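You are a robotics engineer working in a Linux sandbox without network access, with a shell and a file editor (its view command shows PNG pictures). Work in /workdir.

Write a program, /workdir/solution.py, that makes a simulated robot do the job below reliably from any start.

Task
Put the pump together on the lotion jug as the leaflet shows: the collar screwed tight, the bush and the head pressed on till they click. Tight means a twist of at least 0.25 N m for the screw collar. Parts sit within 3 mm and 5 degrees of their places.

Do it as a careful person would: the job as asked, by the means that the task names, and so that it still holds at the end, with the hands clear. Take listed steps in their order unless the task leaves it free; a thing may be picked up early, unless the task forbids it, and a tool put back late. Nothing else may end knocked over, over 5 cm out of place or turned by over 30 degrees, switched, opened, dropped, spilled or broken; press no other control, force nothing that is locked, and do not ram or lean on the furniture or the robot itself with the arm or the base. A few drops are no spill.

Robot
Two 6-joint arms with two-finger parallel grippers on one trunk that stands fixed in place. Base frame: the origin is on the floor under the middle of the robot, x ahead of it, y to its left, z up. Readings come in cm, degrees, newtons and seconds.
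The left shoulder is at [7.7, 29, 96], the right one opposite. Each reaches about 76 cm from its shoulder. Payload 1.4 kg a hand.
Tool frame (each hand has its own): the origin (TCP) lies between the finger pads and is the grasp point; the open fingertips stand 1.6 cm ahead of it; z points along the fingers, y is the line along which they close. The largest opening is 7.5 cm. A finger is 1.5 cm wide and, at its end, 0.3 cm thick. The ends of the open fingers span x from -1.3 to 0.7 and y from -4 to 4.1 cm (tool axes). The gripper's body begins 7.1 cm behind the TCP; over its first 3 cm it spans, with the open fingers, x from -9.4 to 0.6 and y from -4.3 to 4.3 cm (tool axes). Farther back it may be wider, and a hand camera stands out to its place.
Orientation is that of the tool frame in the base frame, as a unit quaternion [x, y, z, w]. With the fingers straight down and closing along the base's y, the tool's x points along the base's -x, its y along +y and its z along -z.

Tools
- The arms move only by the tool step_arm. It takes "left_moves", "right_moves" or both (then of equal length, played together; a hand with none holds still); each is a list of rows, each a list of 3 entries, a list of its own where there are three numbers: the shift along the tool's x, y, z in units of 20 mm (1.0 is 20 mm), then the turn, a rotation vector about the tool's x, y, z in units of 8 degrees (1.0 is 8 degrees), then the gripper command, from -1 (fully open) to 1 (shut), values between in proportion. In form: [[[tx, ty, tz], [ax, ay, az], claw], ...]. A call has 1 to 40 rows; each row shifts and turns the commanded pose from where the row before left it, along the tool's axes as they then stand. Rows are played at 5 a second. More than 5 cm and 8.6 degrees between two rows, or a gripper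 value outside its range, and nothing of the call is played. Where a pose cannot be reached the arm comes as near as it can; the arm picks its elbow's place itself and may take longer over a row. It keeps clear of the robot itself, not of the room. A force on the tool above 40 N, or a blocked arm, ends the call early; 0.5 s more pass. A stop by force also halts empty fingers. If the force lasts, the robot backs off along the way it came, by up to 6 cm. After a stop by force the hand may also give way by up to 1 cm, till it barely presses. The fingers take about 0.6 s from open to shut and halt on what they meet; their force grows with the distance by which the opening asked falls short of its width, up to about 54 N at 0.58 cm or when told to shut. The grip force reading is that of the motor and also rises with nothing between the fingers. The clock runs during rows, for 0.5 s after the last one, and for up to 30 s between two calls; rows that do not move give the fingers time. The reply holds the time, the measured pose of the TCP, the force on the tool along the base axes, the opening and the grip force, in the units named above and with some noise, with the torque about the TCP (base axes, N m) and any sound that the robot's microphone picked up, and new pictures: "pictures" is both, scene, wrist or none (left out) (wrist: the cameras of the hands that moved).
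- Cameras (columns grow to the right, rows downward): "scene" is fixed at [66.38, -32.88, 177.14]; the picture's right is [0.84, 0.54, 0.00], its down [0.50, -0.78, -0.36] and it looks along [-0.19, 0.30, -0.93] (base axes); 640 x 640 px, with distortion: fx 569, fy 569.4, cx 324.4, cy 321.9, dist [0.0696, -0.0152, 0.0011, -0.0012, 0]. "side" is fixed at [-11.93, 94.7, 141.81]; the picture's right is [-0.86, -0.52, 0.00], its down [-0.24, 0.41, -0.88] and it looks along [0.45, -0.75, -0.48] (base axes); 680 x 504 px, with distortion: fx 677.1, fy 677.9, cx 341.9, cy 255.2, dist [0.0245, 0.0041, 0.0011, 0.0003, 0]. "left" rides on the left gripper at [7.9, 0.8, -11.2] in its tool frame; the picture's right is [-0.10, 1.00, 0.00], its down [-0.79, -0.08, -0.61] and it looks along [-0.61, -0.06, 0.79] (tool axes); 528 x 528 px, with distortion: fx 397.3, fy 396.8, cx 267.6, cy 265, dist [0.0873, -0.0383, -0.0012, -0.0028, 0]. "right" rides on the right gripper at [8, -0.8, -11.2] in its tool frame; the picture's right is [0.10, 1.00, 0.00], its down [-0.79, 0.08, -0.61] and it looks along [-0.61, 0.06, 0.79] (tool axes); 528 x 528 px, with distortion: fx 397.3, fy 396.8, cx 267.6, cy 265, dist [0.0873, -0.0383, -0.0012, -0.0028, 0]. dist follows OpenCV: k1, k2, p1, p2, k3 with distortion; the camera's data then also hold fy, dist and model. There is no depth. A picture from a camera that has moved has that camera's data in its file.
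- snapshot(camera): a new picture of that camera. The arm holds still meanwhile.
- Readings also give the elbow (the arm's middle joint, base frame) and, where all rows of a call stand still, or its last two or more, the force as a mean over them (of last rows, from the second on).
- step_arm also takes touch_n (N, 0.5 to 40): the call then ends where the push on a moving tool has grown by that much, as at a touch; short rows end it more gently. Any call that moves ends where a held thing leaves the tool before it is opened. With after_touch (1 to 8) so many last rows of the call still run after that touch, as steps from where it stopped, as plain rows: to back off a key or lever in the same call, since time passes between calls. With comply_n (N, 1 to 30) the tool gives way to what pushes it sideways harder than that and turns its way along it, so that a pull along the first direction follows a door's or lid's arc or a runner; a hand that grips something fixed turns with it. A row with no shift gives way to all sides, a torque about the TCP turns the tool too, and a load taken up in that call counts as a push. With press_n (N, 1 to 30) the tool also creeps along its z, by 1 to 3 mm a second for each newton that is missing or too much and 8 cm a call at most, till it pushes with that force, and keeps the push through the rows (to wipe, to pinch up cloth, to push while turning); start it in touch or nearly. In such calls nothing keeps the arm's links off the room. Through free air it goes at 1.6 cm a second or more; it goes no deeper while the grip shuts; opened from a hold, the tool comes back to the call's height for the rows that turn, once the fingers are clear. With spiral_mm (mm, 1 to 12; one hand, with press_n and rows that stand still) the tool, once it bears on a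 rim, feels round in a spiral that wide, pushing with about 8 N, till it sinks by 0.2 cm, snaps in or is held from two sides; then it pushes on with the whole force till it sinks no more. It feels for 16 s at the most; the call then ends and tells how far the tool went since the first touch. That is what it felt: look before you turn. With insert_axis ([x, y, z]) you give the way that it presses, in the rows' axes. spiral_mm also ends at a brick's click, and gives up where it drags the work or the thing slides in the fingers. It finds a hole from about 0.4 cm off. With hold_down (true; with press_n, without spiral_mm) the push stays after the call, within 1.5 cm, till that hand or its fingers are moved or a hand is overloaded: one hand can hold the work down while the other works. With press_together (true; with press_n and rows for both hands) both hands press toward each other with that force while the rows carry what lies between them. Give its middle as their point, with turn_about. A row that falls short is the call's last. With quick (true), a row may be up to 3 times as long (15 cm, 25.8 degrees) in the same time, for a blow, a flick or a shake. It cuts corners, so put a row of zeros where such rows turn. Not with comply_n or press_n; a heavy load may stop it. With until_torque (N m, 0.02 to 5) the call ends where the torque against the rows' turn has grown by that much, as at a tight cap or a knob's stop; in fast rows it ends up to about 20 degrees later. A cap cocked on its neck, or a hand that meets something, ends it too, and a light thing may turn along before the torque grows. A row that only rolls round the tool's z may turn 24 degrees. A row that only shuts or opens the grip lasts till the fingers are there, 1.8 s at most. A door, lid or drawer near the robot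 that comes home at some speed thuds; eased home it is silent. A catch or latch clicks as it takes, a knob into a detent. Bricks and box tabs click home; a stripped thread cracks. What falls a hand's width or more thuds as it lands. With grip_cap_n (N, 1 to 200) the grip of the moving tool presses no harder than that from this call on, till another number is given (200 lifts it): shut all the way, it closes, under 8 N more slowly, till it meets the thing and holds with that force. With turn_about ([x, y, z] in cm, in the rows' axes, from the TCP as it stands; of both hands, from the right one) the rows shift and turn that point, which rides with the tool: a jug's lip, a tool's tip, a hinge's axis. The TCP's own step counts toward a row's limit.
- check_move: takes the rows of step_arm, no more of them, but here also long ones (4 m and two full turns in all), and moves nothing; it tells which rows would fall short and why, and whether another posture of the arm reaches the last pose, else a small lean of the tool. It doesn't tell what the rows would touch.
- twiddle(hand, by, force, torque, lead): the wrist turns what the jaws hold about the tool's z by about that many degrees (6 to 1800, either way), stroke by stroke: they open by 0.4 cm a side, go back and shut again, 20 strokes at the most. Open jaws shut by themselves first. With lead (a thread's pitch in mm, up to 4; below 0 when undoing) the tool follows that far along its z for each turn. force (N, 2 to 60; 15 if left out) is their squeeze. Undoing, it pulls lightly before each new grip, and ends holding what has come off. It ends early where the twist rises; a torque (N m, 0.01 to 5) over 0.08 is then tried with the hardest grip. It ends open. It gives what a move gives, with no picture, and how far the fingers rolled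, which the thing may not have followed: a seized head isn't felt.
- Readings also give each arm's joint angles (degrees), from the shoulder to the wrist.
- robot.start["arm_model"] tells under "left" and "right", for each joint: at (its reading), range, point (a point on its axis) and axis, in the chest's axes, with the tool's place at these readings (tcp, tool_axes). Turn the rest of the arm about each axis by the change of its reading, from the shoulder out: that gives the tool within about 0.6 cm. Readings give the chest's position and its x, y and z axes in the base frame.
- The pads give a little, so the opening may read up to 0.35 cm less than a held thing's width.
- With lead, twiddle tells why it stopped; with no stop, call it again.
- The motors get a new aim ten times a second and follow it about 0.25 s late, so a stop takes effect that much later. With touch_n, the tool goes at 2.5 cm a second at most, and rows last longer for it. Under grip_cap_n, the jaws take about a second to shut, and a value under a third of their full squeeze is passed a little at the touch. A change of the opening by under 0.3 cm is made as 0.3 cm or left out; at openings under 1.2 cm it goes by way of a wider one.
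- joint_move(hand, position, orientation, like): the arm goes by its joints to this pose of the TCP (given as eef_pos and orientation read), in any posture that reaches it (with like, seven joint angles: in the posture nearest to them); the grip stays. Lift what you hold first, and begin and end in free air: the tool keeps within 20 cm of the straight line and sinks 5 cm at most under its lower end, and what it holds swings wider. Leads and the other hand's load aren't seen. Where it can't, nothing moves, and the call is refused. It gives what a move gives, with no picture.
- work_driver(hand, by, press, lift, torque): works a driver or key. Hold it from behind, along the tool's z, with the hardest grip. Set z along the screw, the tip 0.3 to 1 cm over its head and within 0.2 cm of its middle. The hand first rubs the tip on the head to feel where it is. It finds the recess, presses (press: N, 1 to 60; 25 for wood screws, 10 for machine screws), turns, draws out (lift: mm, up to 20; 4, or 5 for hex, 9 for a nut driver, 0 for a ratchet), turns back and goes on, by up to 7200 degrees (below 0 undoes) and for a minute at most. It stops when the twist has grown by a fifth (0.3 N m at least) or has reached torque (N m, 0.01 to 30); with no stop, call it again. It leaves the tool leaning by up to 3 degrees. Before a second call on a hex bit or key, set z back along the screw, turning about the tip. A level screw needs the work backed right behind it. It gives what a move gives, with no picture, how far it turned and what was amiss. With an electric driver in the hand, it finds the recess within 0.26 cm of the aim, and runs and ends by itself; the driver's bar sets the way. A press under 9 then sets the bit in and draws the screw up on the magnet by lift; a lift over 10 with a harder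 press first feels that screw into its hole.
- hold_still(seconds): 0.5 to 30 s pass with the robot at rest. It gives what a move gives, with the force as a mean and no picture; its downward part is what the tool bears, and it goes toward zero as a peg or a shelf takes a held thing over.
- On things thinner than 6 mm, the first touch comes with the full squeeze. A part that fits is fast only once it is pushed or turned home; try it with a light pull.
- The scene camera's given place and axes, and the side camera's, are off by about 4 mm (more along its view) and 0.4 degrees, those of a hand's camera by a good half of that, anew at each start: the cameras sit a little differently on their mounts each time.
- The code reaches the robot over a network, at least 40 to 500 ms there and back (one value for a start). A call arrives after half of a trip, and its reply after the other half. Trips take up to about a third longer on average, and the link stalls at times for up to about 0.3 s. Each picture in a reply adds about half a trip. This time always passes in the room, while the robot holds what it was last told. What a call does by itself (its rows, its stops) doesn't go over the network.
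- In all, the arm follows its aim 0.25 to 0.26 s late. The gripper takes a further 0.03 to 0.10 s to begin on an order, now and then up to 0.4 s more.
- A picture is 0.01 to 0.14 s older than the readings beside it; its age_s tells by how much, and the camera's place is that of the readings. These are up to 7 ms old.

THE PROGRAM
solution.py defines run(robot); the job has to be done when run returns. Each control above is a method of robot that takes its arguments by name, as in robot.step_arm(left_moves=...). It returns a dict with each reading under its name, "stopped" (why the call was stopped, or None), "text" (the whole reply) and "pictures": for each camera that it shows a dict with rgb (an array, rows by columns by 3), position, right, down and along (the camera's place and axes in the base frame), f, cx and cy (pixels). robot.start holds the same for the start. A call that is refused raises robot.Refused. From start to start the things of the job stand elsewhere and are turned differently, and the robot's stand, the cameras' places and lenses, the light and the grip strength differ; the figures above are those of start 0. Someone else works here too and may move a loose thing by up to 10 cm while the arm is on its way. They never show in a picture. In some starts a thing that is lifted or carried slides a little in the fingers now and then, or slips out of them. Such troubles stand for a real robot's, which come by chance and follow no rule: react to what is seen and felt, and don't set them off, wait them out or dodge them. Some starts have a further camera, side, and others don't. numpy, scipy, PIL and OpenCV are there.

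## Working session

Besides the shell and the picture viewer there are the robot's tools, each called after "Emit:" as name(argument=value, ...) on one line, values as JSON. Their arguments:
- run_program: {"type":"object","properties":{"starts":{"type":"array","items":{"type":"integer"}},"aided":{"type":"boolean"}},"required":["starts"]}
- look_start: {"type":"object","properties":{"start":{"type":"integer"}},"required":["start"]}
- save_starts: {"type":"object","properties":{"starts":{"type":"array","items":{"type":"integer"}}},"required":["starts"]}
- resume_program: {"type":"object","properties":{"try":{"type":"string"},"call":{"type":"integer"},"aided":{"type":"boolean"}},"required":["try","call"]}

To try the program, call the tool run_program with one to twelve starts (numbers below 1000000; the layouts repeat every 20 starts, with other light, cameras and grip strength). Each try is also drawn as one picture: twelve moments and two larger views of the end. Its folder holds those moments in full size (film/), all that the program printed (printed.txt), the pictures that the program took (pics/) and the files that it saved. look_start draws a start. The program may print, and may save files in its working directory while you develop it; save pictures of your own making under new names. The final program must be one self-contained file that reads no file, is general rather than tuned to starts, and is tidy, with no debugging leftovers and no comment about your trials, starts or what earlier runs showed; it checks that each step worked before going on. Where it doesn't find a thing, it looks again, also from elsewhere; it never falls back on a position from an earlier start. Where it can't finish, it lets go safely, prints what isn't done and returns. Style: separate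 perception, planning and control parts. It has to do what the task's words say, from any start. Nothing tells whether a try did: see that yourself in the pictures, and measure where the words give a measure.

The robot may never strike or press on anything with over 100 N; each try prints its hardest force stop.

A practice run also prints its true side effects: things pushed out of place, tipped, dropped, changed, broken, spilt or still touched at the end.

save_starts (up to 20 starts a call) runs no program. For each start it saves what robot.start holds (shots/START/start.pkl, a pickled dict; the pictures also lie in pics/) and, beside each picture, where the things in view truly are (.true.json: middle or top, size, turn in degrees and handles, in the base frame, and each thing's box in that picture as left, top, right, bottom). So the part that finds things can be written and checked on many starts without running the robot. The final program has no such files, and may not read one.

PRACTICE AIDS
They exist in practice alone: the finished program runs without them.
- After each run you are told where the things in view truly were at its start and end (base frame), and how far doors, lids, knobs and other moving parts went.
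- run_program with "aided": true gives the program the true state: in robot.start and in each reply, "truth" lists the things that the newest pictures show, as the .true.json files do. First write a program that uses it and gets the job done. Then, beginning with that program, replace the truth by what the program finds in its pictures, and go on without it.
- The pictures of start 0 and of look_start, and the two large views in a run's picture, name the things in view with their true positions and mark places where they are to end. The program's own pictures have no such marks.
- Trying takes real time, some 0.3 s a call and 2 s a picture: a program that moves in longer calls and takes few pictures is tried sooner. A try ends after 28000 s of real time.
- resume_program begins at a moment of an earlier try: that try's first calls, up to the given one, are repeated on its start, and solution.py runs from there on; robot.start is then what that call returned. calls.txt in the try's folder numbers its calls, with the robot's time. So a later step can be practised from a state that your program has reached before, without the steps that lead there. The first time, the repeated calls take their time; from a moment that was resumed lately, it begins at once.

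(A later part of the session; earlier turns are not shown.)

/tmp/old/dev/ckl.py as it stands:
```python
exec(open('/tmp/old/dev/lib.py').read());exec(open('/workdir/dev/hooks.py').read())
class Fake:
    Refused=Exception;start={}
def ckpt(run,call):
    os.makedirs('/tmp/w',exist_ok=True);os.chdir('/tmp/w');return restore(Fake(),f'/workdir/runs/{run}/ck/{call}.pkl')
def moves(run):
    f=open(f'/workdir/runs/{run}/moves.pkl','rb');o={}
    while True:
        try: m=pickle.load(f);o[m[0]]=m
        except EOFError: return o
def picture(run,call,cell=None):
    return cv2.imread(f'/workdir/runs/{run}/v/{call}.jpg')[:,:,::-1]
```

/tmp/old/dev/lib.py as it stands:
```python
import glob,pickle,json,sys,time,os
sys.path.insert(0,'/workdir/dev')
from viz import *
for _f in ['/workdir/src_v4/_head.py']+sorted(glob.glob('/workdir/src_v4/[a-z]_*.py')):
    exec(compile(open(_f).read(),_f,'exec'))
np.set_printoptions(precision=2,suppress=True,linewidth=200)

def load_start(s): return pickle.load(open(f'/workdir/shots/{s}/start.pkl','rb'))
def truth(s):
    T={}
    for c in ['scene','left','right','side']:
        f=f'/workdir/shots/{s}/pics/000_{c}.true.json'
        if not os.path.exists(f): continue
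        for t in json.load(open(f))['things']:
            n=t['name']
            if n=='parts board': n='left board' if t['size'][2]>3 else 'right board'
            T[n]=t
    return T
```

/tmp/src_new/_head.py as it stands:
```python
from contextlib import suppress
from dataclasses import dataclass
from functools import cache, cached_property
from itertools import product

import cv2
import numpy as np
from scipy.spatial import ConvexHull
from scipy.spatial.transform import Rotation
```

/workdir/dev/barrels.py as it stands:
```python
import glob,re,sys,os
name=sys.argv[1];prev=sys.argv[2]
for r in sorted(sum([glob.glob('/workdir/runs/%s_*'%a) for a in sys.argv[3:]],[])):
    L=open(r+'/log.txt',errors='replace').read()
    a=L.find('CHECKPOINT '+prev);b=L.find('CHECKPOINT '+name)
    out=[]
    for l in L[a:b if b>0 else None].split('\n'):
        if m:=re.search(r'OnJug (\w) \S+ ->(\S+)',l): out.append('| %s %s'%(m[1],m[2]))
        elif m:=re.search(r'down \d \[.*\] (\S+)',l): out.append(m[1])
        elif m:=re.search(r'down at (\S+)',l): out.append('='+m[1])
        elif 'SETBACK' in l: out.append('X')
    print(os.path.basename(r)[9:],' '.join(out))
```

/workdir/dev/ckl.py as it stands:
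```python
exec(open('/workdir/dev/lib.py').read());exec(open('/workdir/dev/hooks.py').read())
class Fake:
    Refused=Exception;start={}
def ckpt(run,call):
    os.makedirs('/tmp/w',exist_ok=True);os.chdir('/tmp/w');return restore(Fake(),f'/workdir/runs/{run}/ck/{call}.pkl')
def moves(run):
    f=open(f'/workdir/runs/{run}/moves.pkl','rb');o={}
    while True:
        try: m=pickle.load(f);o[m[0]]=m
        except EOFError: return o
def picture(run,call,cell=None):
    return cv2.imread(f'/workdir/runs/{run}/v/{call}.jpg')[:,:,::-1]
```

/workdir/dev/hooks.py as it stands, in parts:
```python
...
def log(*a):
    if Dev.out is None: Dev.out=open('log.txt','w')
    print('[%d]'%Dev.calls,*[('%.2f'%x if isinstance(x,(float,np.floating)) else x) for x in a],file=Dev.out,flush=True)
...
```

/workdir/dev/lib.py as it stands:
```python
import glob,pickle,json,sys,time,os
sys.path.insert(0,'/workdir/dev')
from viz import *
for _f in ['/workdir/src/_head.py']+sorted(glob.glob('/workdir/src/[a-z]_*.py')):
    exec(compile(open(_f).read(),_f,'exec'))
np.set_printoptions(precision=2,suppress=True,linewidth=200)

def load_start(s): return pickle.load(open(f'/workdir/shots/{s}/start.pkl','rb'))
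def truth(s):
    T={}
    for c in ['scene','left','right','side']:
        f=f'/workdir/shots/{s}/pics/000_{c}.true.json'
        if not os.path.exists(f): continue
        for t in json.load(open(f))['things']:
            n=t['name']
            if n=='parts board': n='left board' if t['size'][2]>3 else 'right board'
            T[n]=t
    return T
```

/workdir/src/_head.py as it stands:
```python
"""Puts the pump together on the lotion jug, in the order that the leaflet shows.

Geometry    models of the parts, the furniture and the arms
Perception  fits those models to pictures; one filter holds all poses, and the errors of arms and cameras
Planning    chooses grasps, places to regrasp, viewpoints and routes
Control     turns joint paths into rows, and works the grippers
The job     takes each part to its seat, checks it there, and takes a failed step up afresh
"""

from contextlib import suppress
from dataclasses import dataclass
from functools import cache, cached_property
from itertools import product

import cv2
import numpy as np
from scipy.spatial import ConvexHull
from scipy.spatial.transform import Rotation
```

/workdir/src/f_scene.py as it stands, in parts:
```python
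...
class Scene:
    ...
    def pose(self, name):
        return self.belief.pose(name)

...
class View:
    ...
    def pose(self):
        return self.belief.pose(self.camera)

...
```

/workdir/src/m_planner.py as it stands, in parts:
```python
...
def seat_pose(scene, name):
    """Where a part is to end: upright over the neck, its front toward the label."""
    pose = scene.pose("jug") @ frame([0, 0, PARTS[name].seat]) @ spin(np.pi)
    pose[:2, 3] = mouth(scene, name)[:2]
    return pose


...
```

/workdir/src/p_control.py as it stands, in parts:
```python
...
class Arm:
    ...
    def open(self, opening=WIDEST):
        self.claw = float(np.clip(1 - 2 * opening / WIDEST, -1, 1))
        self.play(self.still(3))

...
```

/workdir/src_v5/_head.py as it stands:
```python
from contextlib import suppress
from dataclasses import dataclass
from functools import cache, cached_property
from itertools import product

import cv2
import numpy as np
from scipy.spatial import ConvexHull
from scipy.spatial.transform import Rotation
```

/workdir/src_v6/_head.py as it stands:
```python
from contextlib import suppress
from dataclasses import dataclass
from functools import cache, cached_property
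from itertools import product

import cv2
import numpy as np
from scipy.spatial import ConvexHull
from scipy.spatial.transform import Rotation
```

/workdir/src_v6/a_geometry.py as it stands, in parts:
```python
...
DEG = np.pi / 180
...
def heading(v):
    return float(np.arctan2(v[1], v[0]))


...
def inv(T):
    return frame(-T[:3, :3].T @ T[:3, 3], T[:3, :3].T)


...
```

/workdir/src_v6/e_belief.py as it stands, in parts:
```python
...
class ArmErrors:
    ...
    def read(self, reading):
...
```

```bash
cd /workdir; awk '/CHECKPOINT blue/{p=1} p' runs/042_start318/log.txt | grep -v "CHECKP\|look" | cut -c1-200; cat > dev/clipyaw.py <<'EOF'
# believed yaw of the clip against its seat: after it was fitted, and at the end
exec(open('/workdir/dev/ckl.py').read())
import re
for p in sorted(sum([glob.glob('/workdir/runs/%s_*'%a) for a in sys.argv[1:]],[])):
    run=os.path.basename(p);L=open(p+'/log.txt').read();o=[]
    for tag in ('clip','before put_on head','head'):
        for ck in re.findall(r'CHECKPOINT %s (\d+)'%tag,L)[-1:]:
            s=ckpt(run,int(ck)).scene;o.append('%5.1f'%(heading((inv(seat_pose(s,'clip'))@s.pose('clip'))[:3,0])/DEG))
    if o: print(run,*o,'head %.1f'%(heading((inv(seat_pose(s,'head'))@s.pose('head'))[:3,0])/DEG),'jug %.1f'%(heading(s.pose('jug')[:3,0])/DEG),re.findall(r'head (OnJug \w \S+ ->\S+)',L)[-1:])
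EOF
OMP_NUM_THREADS=1 python dev/clipyaw.py 039 042
```

```text
[387] clip OnTable r 4.8 11/44>66/44 h0.0 w2.6
[391]   found clip [ 66.13 -48.41  75.27] tilt 22 support 0.92
[391] SETBACK clip the clip does not lie as it seemed to
[393] clip OnTable r 5.3 -7/39>51/39 h0.0 w2.6
[401] grasp error [-0.09 -0.08 -0.22 -0.02  0.14 -0.2 ]
[402] opening 2.49 2.56
[404] clip OnTable r 3.3 ->54/38 h0.0 w2.6
[412] clip OnTable r 7.5 -116/4>-16/4 h0.0 w2.6
[416]   found clip [ 44.81 -31.61  75.78] tilt 0 support 0.87
[416] SETBACK clip the clip does not lie as it seemed to
[418] clip OnJug r 1.4 -70/30>28/30 h0.1 w2.6
[426] grasp error [ 0.24 -0.05  0.12  0.06 -0.05  0.05]
[427] opening 2.49 2.56
[429] clip OnJug r 0.1 ->28/30 h0.1 w2.6
[437] miss [ 0.07 -0.02  0.  ] turn 0.14 height -0.18
[438] down 0 [-0.08 -0.04  0.  ] 1.83 probe 1.80 lean 0.06
[440] down at 0.15 for 0.15
[444]   on jug clip True ['0.83/145 0.84/161', '0.78/199 0.71/250']
[444] rests clip height -0.03 miss [-0.   -0.07  0.  ] turn 3.49
[444] head OnJug r 0.8 -86/30>28/30 h0.0 w3.8
[453] grasp error [-0.17 -0.13  0.05  0.02  0.09 -0.09]
[454] opening 3.65 3.76
[456] head OnJug r 0.1 ->28/30 h0.0 w3.8
[464] miss [ 0.08 -0.02  0.  ] turn 0.43 height -0.35
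[465] down 0 [-0.1  -0.07  0.  ] 0.78 probe 0.45 lean 0.31
[466] down at 0.83 for 0.45
[470] SOUND snap
[475]   on jug head True ['0.80/266', '0.79/285']
[479] END DONE real 964 cpu 106 sim 1014.60
039_start282   0.6   0.6  -0.6 head -0.3 jug -3.0 ['OnJug r 2.6 ->163/20']
039_start283   0.5   0.5   0.4 head 0.6 jug -3.5 ['OnJug r 0.6 ->-2/27']
039_start284  -1.1  -0.7  -0.7 head 1.1 jug -2.2 ['OnJug l 1.4 ->-2/49']
039_start289   1.8   1.8   2.2 head 0.6 jug -3.0 ['OnJug r 0.1 ->13/31']
039_start290  -1.4  -1.3  -1.6 head -0.5 jug -3.3 ['OnJug r 0.0 ->42/19']
039_start291   0.2   0.2   1.0 head 0.5 jug -3.7 ['OnJug r 0.3 ->11/40']
039_start292   0.7   0.7   0.2 head 0.4 jug -3.0 ['OnJug r 0.2 ->41/20']
039_start294  -0.1  -0.1   0.1 head 0.6 jug -2.6 ['OnJug r 2.9 ->150/22']
039_start295   0.6   0.6   0.9 head -0.5 jug -3.4 ['OnJug r 0.2 ->-0/20']
039_start297  -0.6  -0.6  -0.5 head -0.4 jug -3.5 ['OnJug r 0.2 ->11/31']
039_start299   0.3   0.3  -1.1 head 0.3 jug -2.5 ['OnJug r 0.2 ->11/39']
042_start300   0.3   0.3  -0.3 head -0.3 jug -2.9 ['OnJug r 0.1 ->11/31']
042_start301   0.8   0.8   0.4 head 0.1 jug -2.8 ['OnJug r 0.1 ->30/30']
042_start305   0.0   0.0   0.3 head -0.2 jug -3.4 ['OnJug r 0.4 ->11/30']
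042_start306   1.4   1.4   1.7 head 0.5 jug -3.4 ['OnJug r 0.1 ->12/19']
042_start307  -0.2  -0.2  -0.2 head -0.2 jug -2.8 ['OnJug r 0.1 ->29/19']
042_start308  -1.2  -1.2  -1.2 head -0.8 jug -2.5 ['OnJug r 0.2 ->40/38']
042_start313   0.5   0.5  -0.0 head 0.5 jug -2.9 ['OnJug l 0.3 ->-2/40']
042_start316   0.2   0.2   0.6 head 0.1 jug -3.3 ['OnJug r 0.0 ->42/19']
042_start318   3.3   3.3   3.3 head 0.0 jug -2.0 ['OnJug r 0.1 ->28/30']
042_start321   1.2   1.2   0.8 head 0.3 jug -2.7 ['OnJug r 0.2 ->29/30']
042_start322  -0.4  -0.4  -0.2 head 0.4 jug -3.5 ['OnJug r 2.6 ->162/21']
```

```bash
cd /workdir; export OMP_NUM_THREADS=1; python dev/barrels.py barrel gasket 042 | cut -c1-330; awk '/CHECKPOINT gasket/{p=1} /CHECKPOINT barrel/{p=0} p' runs/042_start321/log.txt | grep -v "CHECKP\|look\|STOPPED" | cut -c1-120; grep "rests gasket" runs/042*/log.txt | cut -c6-120
```

```text
300 | l -60/80 4.80 =4.10
301 | l -40/80 4.67 =4.14
305 | l -70/80 4.98 =4.09
306 | l -70/81 5.00 =4.05
307 | l 70/69 5.16 =3.50
308 | l -40/81 5.79 5.55 =5.70 X | l -70/81 4.86 =4.07
311 | l 79/71 4.77 =3.70
313 | l -69/81 5.43 =5.53
316 | l -80/85 4.93 =4.25
318 | l -40/83 4.83 =4.23
321 | l -40/80 5.85 5.76 5.48 =5.96 X | l -69/89 5.60 =6.00 X | l 2/94 5.84 5.88 5.80 5.85 5.69 5.74 5.75 =5.92 X | l -29/80 5.39 =5.70
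322 | l -90/81 5.04 =4.04
[48] barrel OnJug l 2.8 -18/4>-40/80 h3.4 w3.2
[56] grasp error [-0.02 -0.   -0.03 -0.26  0.03  0.04]
[57] opening 3.13 3.20
[59] barrel OnJug l 2.1 ->-40/80 h4.0 w3.2
[68] miss [-0.01  0.31  0.  ] turn 0.27 height 0.23
[73] miss [0.09 0.28 0.  ] turn 0.30 height -0.07
[78] miss [0.03 0.13 0.  ] turn 0.69 height 0.13
[79] down 0 [-0.33 -0.01  0.  ] 5.85 probe 4.90 lean 0.00
[84] down 1 [-0.01  0.02  0.  ] 5.76 probe 4.90 lean 0.07
[89] down 2 [-0.18  0.1   0.  ] 5.48 probe 4.90 lean 0.01
[91] down at 5.96 for 4.00
[91] SETBACK barrel the barrel met something on its way down
[94] barrel OnJug l 3.5 ->-69/89 h4.0 w3.2
[103] miss [-0.24  0.19  0.  ] turn 0.57 height 0.14
[107] miss [-0.21  0.18  0.  ] turn 0.19 height 0.28
[111] miss [0.02 0.11 0.  ] turn 0.22 height 0.05
[112] down 0 [-0.07 -0.01  0.  ] 5.60 probe 4.90 lean 0.06
[115] down at 6.00 for 4.00
[115] SETBACK barrel the barrel met something on its way down
[118] barrel OnJug l 4.4 ->2/94 h4.0 w3.2
[128] miss [-0.24 -0.39  0.  ] turn 0.48 height -0.05
[133] miss [-0.3  -0.44  0.  ] turn 0.65 height 0.04
[138] miss [-0.14 -0.15  0.  ] turn 0.62 height 0.02
[143] miss [-0.18 -0.06  0.  ] turn 0.50 height 0.24
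[144] down 0 [0.17 0.32 0.  ] 5.84 probe 4.90 lean 0.11
[149] down 1 [0.02 0.14 0.  ] 5.88 probe 4.90 lean 0.15
[154] down 2 [-0.19  0.12  0.  ] 5.80 probe 4.90 lean 0.17
[159] down 3 [-0.1   0.01  0.  ] 5.85 probe 4.90 lean 0.18
[164] down 4 [0.02 0.24 0.  ] 5.69 probe 4.90 lean 0.20
[169] down 5 [-0.31 -0.1   0.  ] 5.74 probe 4.90 lean 0.18
[174] down 6 [-0.05  0.25  0.  ] 5.75 probe 4.90 lean 0.18
[175] down at 5.92 for 4.00
[175] SETBACK barrel the barrel met something on its way down
[178] barrel OnTable l 5.9 ->12/8 h0.0 w3.2
[187] barrel OnJug l 4.4 15/4>-29/80 h3.4 w3.2
[195] grasp error [ 0.12 -0.23  0.04  0.02 -0.15 -0.47]
[196] opening 3.49 3.20
[198] barrel OnJug l 3.5 ->-29/80 h3.4 w3.6
[206] miss [-0.17 -0.1   0.  ] turn 1.12 height -0.24
[210] miss [-0.16 -0.    0.  ] turn 0.21 height 0.07
[214] miss [-0.11 -0.1   0.  ] turn 0.40 height -0.09
[215] down 0 [0.05 0.09 0.  ] 5.39 probe 4.90 lean 0.03
[217] down at 5.70 for 3.40
[221]   on jug barrel True ['0.79/163 0.61/169 0.18/217 0.82/164 0.26/236 0.06/214 0.07/216 0.07/221 0.08/226 0.07/231 0
[221] rests barrel height -0.02 miss [-0.1   0.01  0.  ] turn 1.83
042_start300/log.txt:[53] rests gasket height 0.01 miss [-0.    0.04  0.  ] turn 0.09
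042_start301/log.txt:[44] rests gasket height 0.01 miss [ 0.   -0.06  0.  ] turn 0.28
042_start305/log.txt:[45] rests gasket height 0.01 miss [ 0.02 -0.06  0.  ] turn 0.05
042_start306/log.txt:[124] rests gasket height 0.19 miss [ 0.05 -0.03  0.  ] turn 0.50
042_start307/log.txt:[49] rests gasket height -0.00 miss [0.09 0.13 0.  ] turn 0.26
042_start308/log.txt:[45] rests gasket height 0.03 miss [-0.07 -0.07  0.  ] turn 0.12
042_start311/log.txt:[109] rests gasket height 0.02 miss [0.16 0.08 0.  ] turn 0.12
042_start313/log.txt:[42] rests gasket height 0.00 miss [ 0.03 -0.06  0.  ] turn 0.04
042_start316/log.txt:[54] rests gasket height 0.01 miss [0.1  0.01 0.  ] turn 0.15
042_start318/log.txt:[45] rests gasket height 0.00 miss [0.03 0.13 0.  ] turn 0.16
042_start321/log.txt:[48] rests gasket height 0.01 miss [-0.12 -0.03  0.  ] turn 0.22
042_start322/log.txt:[50] rests gasket height 0.01 miss [0.24 0.02 0.  ] turn 0.10
```

```bash
cd /workdir; ls; ls src; wc -l src/*; cat build.py
```

```text
build.py
dev
pics
replies.txt
runs
shots
solution.py
src
src_v0
src_v1
src_v2
src_v3
src_v4
src_v5
src_v6
start0
tab.py
_head.py
a_geometry.py
b_parts.py
c_kinematics.py
d_view.py
e_belief.py
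f_scene.py
g_finder.py
m_planner.py
p_control.py
s_looking.py
t_task.py
    18 src/_head.py
   334 src/a_geometry.py
   158 src/b_parts.py
    90 src/c_kinematics.py
   250 src/d_view.py
   166 src/e_belief.py
   303 src/f_scene.py
   177 src/g_finder.py
   561 src/m_planner.py
   193 src/p_control.py
   143 src/s_looking.py
   417 src/t_task.py
  2810 total
# usage: build.py            -> the final program
#        build.py dev [args of dev_run]   -> with logging hooks
import glob,sys
parts=[open(f).read().strip('\n') for f in ['/workdir/src/_head.py']+sorted(glob.glob('/workdir/src/[a-z]_*.py'))]
text='\n\n\n'.join(parts)+'\n'
if sys.argv[1:2]==['dev']:
    hooks=open('/workdir/dev/hooks.py').read()
    text+="\nimport glob,pickle,json,sys,time,os\nnp.set_printoptions(precision=2,suppress=True,linewidth=200)\n"+hooks
    text+="\ndef run(robot):\n    dev_run(robot%s)\n"%''.join(','+a for a in sys.argv[2:])
else:
    text=''.join(l for l in text.splitlines(True) if not l.rstrip().endswith('#dev'))
compile(text,'solution.py','exec');open('/workdir/solution.py','w').write(text);print(len(text.splitlines()),'lines')
```

```bash
cd /workdir; sed -n 1,420p src/t_task.py
```

```text
# ======================================================================================
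# The job 2: taking, carrying and fitting parts
# ======================================================================================

PECKS = ((0, 0), (0.15, 0), (-0.15, 0), (0.07, 0.13), (0.07, -0.13), (-0.08, 0.2), (-0.08, -0.2))   # along, across
PUSH_HELD, PUSH_FREE = 20, 36       # N. A part that is held is pressed less hard, since it may wrench the stem.
TIGHT = 0.48                        # N m as read, which includes the wrist's friction


def take(cell, name, transfer):
    """Brings the fingers round a loose part, looking on the way, shuts them on it and lifts it."""
    scene, arm, planned = cell.scene, cell.arms[transfer.hand], cell.scene.pose(name)

    def grasp():
        return like(name, scene.pose(name), planned) @ inv(planned) @ transfer.take.tool

    def sighted(afresh):
        view, seen = observe(cell, arm.hand)
        support = view.supports.get(name, 0)
        if afresh and support < (0.55 if shiny(name) else 0.65) and find_part(view, name, beat=support + 0.08):
            seen[name] = True
        shift, turn = difference(name, scene.pose(name), planned)
        if seen[name] is False:
            scene.lose(name)
            raise Setback(f"the {name} is not where it was")
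        if shift > 0.7 or turn > 8:
            raise Setback(f"the {name} does not lie as it seemed to")
        return bool(seen[name])

    cell.park(other(arm.hand))
    arm.go_to(backed(grasp(), APPROACH), transfer.take.opening)
    found = sighted(afresh=True)
    arm.glide(backed(grasp(), 1.8))
    if not sighted(afresh=not found) and not found:
        scene.lose(name)
        raise Setback(f"the {name} cannot be made out")
    arm.glide(grasp(), 0.2)
    sighted(afresh=False)
    if size(gap(arm.tool, grasp())[:3]) > 0.15:
        arm.glide(grasp(), 0.2)
    log("grasp error", gap(arm.tool, grasp()) * [1, 1, 1, 57, 57, 57])  #dev
    arm.shut(PARTS[name].squeeze)
    log("opening", arm.opening, transfer.hold.width)  #dev
    if not (arm.opening > 0.15 if transfer.hold.makeshift else arm.grips(transfer.hold.width)):
        raise Setback(f"the fingers did not shut on the {name}")
    scene.sounds.clear()
    scene.belief.attach(name, arm.hand)
    if transfer.hold.makeshift:
        scene.belief.loosen(name, doubts(name, 0.3, 15))
    else:
        meant, aligned = inv(transfer.take.tool) @ planned, not (PARTS[name].wall or PARTS[name].form == "ball")
        scene.belief.loosen(name, doubts(name, 0.15, 3))
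        scene.belief.constrain(arm.hand, name, lambda pose: (pose - meant)[1, 2:], (DEG if aligned else 9, 0.06))
    lift_clear(cell, arm, name)
    check_hold(cell, arm, name)


def lift_clear(cell, arm, name):
    """Lifts a held part off the table, or off the jug and all that is on it."""
    scene = cell.scene
    if scene.off_axis(name) < 4:
        rise = clear_height(scene, name) - height_over_seat(scene, name)
    else:
        rise = TABLE + 3.3 - lowest(name, scene.pose(name))
    if rise > 0.3:
        arm.glide(lifted(arm.tool, rise))


def check_hold(cell, arm, name, strict=True):
    """Sees how the part lies in the fingers now. Gives what the picture shows to be there."""
    scene = cell.scene
    scene.belief.loosen(name, scene.slack(name) / 100 + doubts(name, 0.02, 0.3))
    view, seen = observe(cell, arm.hand)
    if not seen[name]:
        scene.belief.loosen(name, 2 * scene.slack(name))
        seen[name] = view.measure(name)
    if not arm.holding() or strict and seen[name] is False:
        raise Setback(f"the {name} is not in the fingers as it was")
    return seen


def tool_for(scene, name, pose, near):
    """The pose of the tool, close to the one given, that brings the part that it holds to a pose."""
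    held = scene.belief.poses[name]
    return like(name, pose, near @ held) @ inv(held)


def set_down(cell, name, transfer):
    """Lays a held part on the table."""
    scene, arm, pose = cell.scene, cell.arms[transfer.hand], lifted(transfer.target.pose, transfer.leave.height)
    cell.park(other(arm.hand))
    arm.go_to(tool_for(scene, name, lifted(pose, 3.0), transfer.leave.tool))
    check_hold(cell, arm, name, strict=False)
    arm.glide(tool_for(scene, name, lifted(pose, 1.0), arm.tool), 0.3)
    check_hold(cell, arm, name, strict=False)
    arm.lower(tool_for(scene, name, lifted(pose, 0.05), arm.tool))
    arm.open(transfer.leave.opening)
    scene.belief.attach(name, None)
    scene.belief.loosen(name, doubts(name, 0.25 + transfer.leave.height, 4))
    arm.back_off()
    observe(cell, arm.hand)


def look_from_both(cell, arm, name):
    """Sees with both hands' cameras how a held part stands over the jug."""
    sights = check_hold(cell, arm, name), observe(cell, other(arm.hand))[1]
    for things in (("jug", PARTS[name].onto), (name,)):
        if not any(seen[thing] for seen in sights for thing in things):
            raise Setback(f"the {things[0]} cannot be made out")


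def line_up(cell, arm, name, height):
    """Comes down to a height over the seat, again and again, until both cameras see the part on the axis."""
    scene, bias = cell.scene, np.zeros(3)
    for attempt in range(5):
        for extra, pace in ((1.0, 0.3), (0.0, 0.2)):
            arm.glide(frame(bias) @ tool_for(scene, name, entry_pose(scene, name, height + extra), arm.tool), pace)
        look_from_both(cell, arm, name)
        off, turn = miss(scene, name), difference(name, scene.pose(name), entry_pose(scene, name, height))[1]
        log("miss", off, "turn", turn, "height", height_over_seat(scene, name) - height)  #dev
        if size(off) < PARTS[name].play * (1 + 0.25 * attempt) and turn < 2 + 0.5 * attempt:
            return
        bias += 0.5 * np.clip(off, -0.2, 0.2) * (attempt > 0)
    raise Setback(f"the {name} does not line up")


def bring_down(cell, arm, name, height):
    """Lowers a part that is lined up. Where it lands on the rim, it is tried again a little to this side or that."""
    scene, part, start = cell.scene, PARTS[name], arm.tool
    outward, probe = spin(heading(start[:3, 3] - arm.model.chain.base)), max(height, part.safe - 0.7)

    def at(level):
        shift = apply(outward, [part.aim + np.sign(part.aim) * along, across, 0])
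        return frame(shift) @ tool_for(scene, name, entry_pose(scene, name, level), start)

    def has_entered(leeway):
        return height_over_seat(scene, name) < part.safe + leeway and size(miss(scene, name)) < 0.55

    for attempt, (along, across) in enumerate(PECKS):
        if attempt:
            arm.glide(at(part.meets + 1.2), 0.3)
            scene.jolt()
            look_from_both(cell, arm, name)
            arm.glide(at(part.meets + 0.7), 0.2)
        arm.lower(at(probe))
        log("down", attempt, miss(scene, name), height_over_seat(scene, name), "probe", probe, "lean", tilt(scene.pose(part.onto)) / DEG)  #dev
        if has_entered(0):
            break
    if has_entered(0) and name == "bush":       # it stands the piston upright as it goes down
        enter_seated(scene, part.onto)
        arm.lower(at(probe - 0.2))
    if has_entered(0) and probe > height + 0.1:
        arm.lower(at(height))
    scene.jolt()
    check_hold(cell, arm, name)
    log("down at", height_over_seat(scene, name), "for", height)  #dev
    if not has_entered(0.1):
        raise Setback(f"the {name} met something on its way down")


def put_on(cell, name, transfer):
    """Carries a held part over the jug, lines it up, lowers it and lets go."""
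    scene, arm, part, leave = cell.scene, cell.arms[transfer.hand], PARTS[name], transfer.leave
    last = part.meets + 0.55 if part.safe else leave.height
    high = tool_for(scene, name, entry_pose(scene, name, max(clear_height(scene, name), last + 1.3)), leave.tool)
    low = tool_for(scene, name, lifted(seat_pose(scene, name), leave.height), leave.tool)
    take_stations(cell, arm.hand, [high, low, backed(low, APPROACH)], mouth(scene, name))
    scene.belief.loosen(name, scene.slack(name) / 12)
    check_hold(cell, arm, name)
    observe(cell, other(arm.hand))
    line_up(cell, arm, name, last)
    if part.safe:
        bring_down(cell, arm, name, max(leave.height, part.waits - 0.15))
    if leave.height < part.waits:
        if bush_has_popped(scene):
            raise Setback("the bush has popped out of its catch")
        arm.shut(FIRMEST)
        arm.press_till_click(name, scene.pose(name)[:3, 3], height_over_seat(scene, name), PUSH_HELD)
    let_go(cell, arm, name, leave.opening)


def let_go(cell, arm, name, opening):
    """Opens the fingers over the jug, draws them back, and sees where the part has come to rest."""
    scene = cell.scene
    height = height_over_seat(scene, name)
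    arm.open(opening)
    scene.lose(name)
    scene.jolt()
    arm.back_off()
    views = [observe(cell, hand)[0] for hand in HANDS]
    if not see_on_jug(scene, views, name, height, yaws=[0]):
        if name in scene.latched or PARTS[name].sunk and "thud" not in scene.sounds:
            enter_seated(scene, name)


def check_rest(scene, name):
    """Sees to it that a part on the jug rests as it should; if not, it counts as loose again."""
    part, height = PARTS[name], height_over_seat(scene, name)
    turn = difference(name, scene.pose(name), seat_pose(scene, name))[1]
    log("rests", name, "height", height, "miss", miss(scene, name), "turn", turn)  #dev
    if part.form != "ball" and (height > part.waits + 0.45 or size(miss(scene, name)) > 0.45
                                or turn > (3.8 if part.form == "keyed" else 8)):
        scene.belief.attach(name, None)
        raise Setback(f"the {name} does not sit right")


def reach_for(scene, name, *arguments):
    hand, turn = plan_reach(scene, name, *arguments)
    if hand is None:
        raise Impasse(f"neither hand can get at the {name}")
    return hand, turn


def press_home(cell, name):
    """Presses a part down with the fingertips until it clicks. The bush is pressed through the clip, if that is on."""
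    scene, spot, opening = cell.scene, np.array([0.6, 0, FINGERTIP]), PARTS[name].pressed_at
    upper = "clip" if name == "bush" and "clip" in scene.assembly() else name

    def top():
        return top_of(scene, upper)

    def over(height):
        return frame(top() + height * UP, turn) @ frame(-spot)

    wide = opening and opening + 1.2
    hand, turn = reach_for(scene, upper, top(), spot, wide)
    arm = cell.arms[hand]
    take_stations(cell, hand, [backed(over(0.4), APPROACH), over(0)], top(), wide)
    for back, pace in ((1.2, 0.5), (0.0, 0.2)):
        observe(cell, hand)
        arm.glide(backed(over(0.4), back), pace)
    for each in HANDS:
        observe(cell, each)
    log("press error", gap(arm.tool, over(0.4))[:3])  #dev
    if size(gap(arm.tool, over(0.4))[:2]) > 0.12:
        arm.glide(over(0.3), 0.2)
    arm.open(opening)
    start = arm.tool
    arm.press_till_click(name, top(), apply(start, spot)[2] - top()[2] + PARTS[name].waits, PUSH_FREE)
    arm.glide(lifted(start, 0.5), 0.3)
    arm.open(wide)
    scene.jolt()
    scene.belief.loosen(name, doubts(name, (0, 0, PARTS[name].waits), 1.5))
    arm.back_off()
    for each in HANDS:
        observe(cell, each)
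    log("pressed", scene.sounds, height_over_seat(scene, name))  #dev
    if name not in scene.latched:
        raise Setback(f"the {name} has not clicked")


def screw_tight(cell, name):
    """Screws the collar down stroke by stroke, and then pulls it tight."""
    scene, spot, stroke, width = cell.scene, np.array([0, 0, 0.6]), 80 * DEG, PARTS[name].grips[0][1]

    def middle():
        return scene.pose(name)[:3, 3]

    def grip():
        return frame(middle() + 0.3 * UP, turn) @ frame(-spot)

    def turned(tool, angle):
        return frame(middle()) @ spin(angle) @ frame(-middle()) @ tool

    def arc(angle, drop=0.0):
        shares = np.linspace(0, 1, int(abs(angle) / (3 * DEG)) + 2)[1:]
        return [lifted(turned(arm.tool, angle * share), -drop * share) for share in shares]

    def holds_fast():
        return any(arm.twist(arc(-degrees * DEG)) > TIGHT for degrees in np.arange(1.5, 8, 0.75))

    hand, turn = reach_for(scene, name, middle() - 0.4 * UP, spot, width + 1.6, stroke)
    arm, jams = cell.arms[hand], 0
    swept = [turned(grip(), -stroke * share) for share in (0, 0.5, 1)]
    take_stations(cell, hand, [backed(grip(), APPROACH), *swept], middle(), width + 1.6)
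    observe(cell, hand)
    for _ in range(20):
        arm.glide(grip(), 0.3)
        for each in HANDS:
            observe(cell, each)
        height = height_over_seat(scene, name)
        if size(gap(arm.tool, grip())[:3]) > 0.15:
            arm.glide(grip(), 0.2)
        arm.shut(FIRMEST)
        if not arm.grips(width):
            raise Setback(f"the fingers did not shut on the {name}")
        stopped = arm.trace(arc(-stroke, 0.16), until_torque=0.3)["stopped"]
        log("stroke", height, bool(stopped), "tilt", tilt(scene.pose(name)) / DEG)  #dev
        tight = stopped and height < 0.3 and holds_fast()
        if stopped and height >= 0.3:
            jams += 1
            arm.trace(arc(turn_onto(UP, arm.tool[:3, 1], turn[:, 1]) + 20 * DEG * (jams > 1)), until_torque=0.6)
        if stopped:
            arm.relax()
        arm.open(width + 1.6)
        scene.jolt()
        scene.belief.loosen(name, doubts(name, 0.08, 0.5))
        if tight or jams > 3:
            break
        arm.follow(arm.waypoints(arc(turn_onto(UP, arm.tool[:3, 1], turn[:, 1]))))
    arm.back_off(APPROACH + 1)
    if not tight:
        raise Setback(f"the {name} does not come tight")


# ======================================================================================
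# The job 3: the steps in their order, and what to do when one fails
# ======================================================================================

def recover(cell):
    """After a setback: notes what has left the fingers, and draws the hands back from what they were at."""
    scene = cell.scene
    for arm in cell.arms.values():
        with suppress(Setback):
            arm.relax()
            name = scene.held_by(arm.hand)
            if name and arm.holding() and name not in scene.latched:
                lift_clear(cell, arm, name)
                continue
            if name:
                scene.lose(name)
            if arm.claw == 1.0:
                arm.open(min(arm.opening + 1.2, WIDEST))
            if Room(scene, arm.hand).clearance(arm.tool, arm.opening) < 2.0 or name:
                arm.back_off()


def finish(cell, name):
    """Makes fast a part that rests on the jug. One that has clicked is never pulled off again."""
    if name not in cell.scene.latched:
        check_rest(cell.scene, name)
        if PARTS[name].pressed_at is not None:
            press_home(cell, name)
        elif name == "collar":
            screw_tight(cell, name)


def move_part(cell, name, transfer):
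    """Carries out the next piece of a transfer, and remembers where it went wrong if it does."""
    log(name, describe(transfer))  #dev
    if transfer.hand is None:
        raise Impasse(f"there is no way to handle the {name} as it lies")
    loose = cell.scene.is_loose(name)
    try:
        (take if loose else put_on if isinstance(transfer.target, OnJug) else set_down)(cell, name, transfer)
    except Setback:
        cell.scene.mishaps.append((transfer.hand, (transfer.take if loose else transfer.leave).tool))
        raise


def bush_has_popped(scene):
    return "bush" in scene.assembly() and "bush" not in scene.latched


def mend_catch(cell, name):
    """Takes a step toward pressing the bush home again, for which the hands have to be empty."""
    scene = cell.scene
    if "head" in scene.assembly():      # lifting it off would draw the piston out with it
        raise Impasse("the bush has popped out of its catch under the head")
    if scene.belief.parents[name] in HANDS:
        move_part(cell, name, plan_move(scene, name, direct=False))
    else:
        press_home(cell, "bush")


def fit_part(cell, name):
    """Takes a part from wherever it is to its place, one step at a time."""
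    scene, patience, relays = cell.scene, 3, 0
    scene.mishaps.clear()
    for _ in range(30):
        try:
            if not scene.knows(name):
                search(cell, name)
            elif name != "bush" and bush_has_popped(scene):
                mend_catch(cell, name)
            elif name in scene.assembly():
                finish(cell, name)
                if not bush_has_popped(scene):
                    return
            else:
                loose = scene.is_loose(name)
                transfer = plan_move(scene, name, loose or patience > 0 or PARTS[name].form == "ball", relays)
                patience = 3 * bool(transfer.hand and not transfer.hold.makeshift) if loose else patience - 1
                move_part(cell, name, transfer)
                relays += scene.is_loose(name)
        except Setback as setback:
            print(f"{name}: {setback}")
            log("SETBACK", name, setback)  #dev
            recover(cell)
    raise Impasse(f"the {name} would not go into place")


def stand_down(cell):
    """Lays down what is held, and takes both hands away."""
    recover(cell)
    for hand in HANDS:
        with suppress(Setback):
            if name := cell.scene.held_by(hand):
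                transfer = plan_move(cell.scene, name, direct=False)
                if transfer.hand:
                    set_down(cell, name, transfer)
    for hand in HANDS:
        with suppress(Setback):
            cell.park(hand)


def run(robot):
    cell, left_to_do = Cell(robot), list(PARTS)
    try:
        survey(cell)
        for name in PARTS:
            fit_part(cell, name)
            left_to_do.remove(name)
    except (Setback, Impasse) as trouble:
        print(f"Giving up: {trouble}.")
    stand_down(cell)
    print("Not fitted: " + ", ".join(left_to_do) if left_to_do else "The pump is together.")
```

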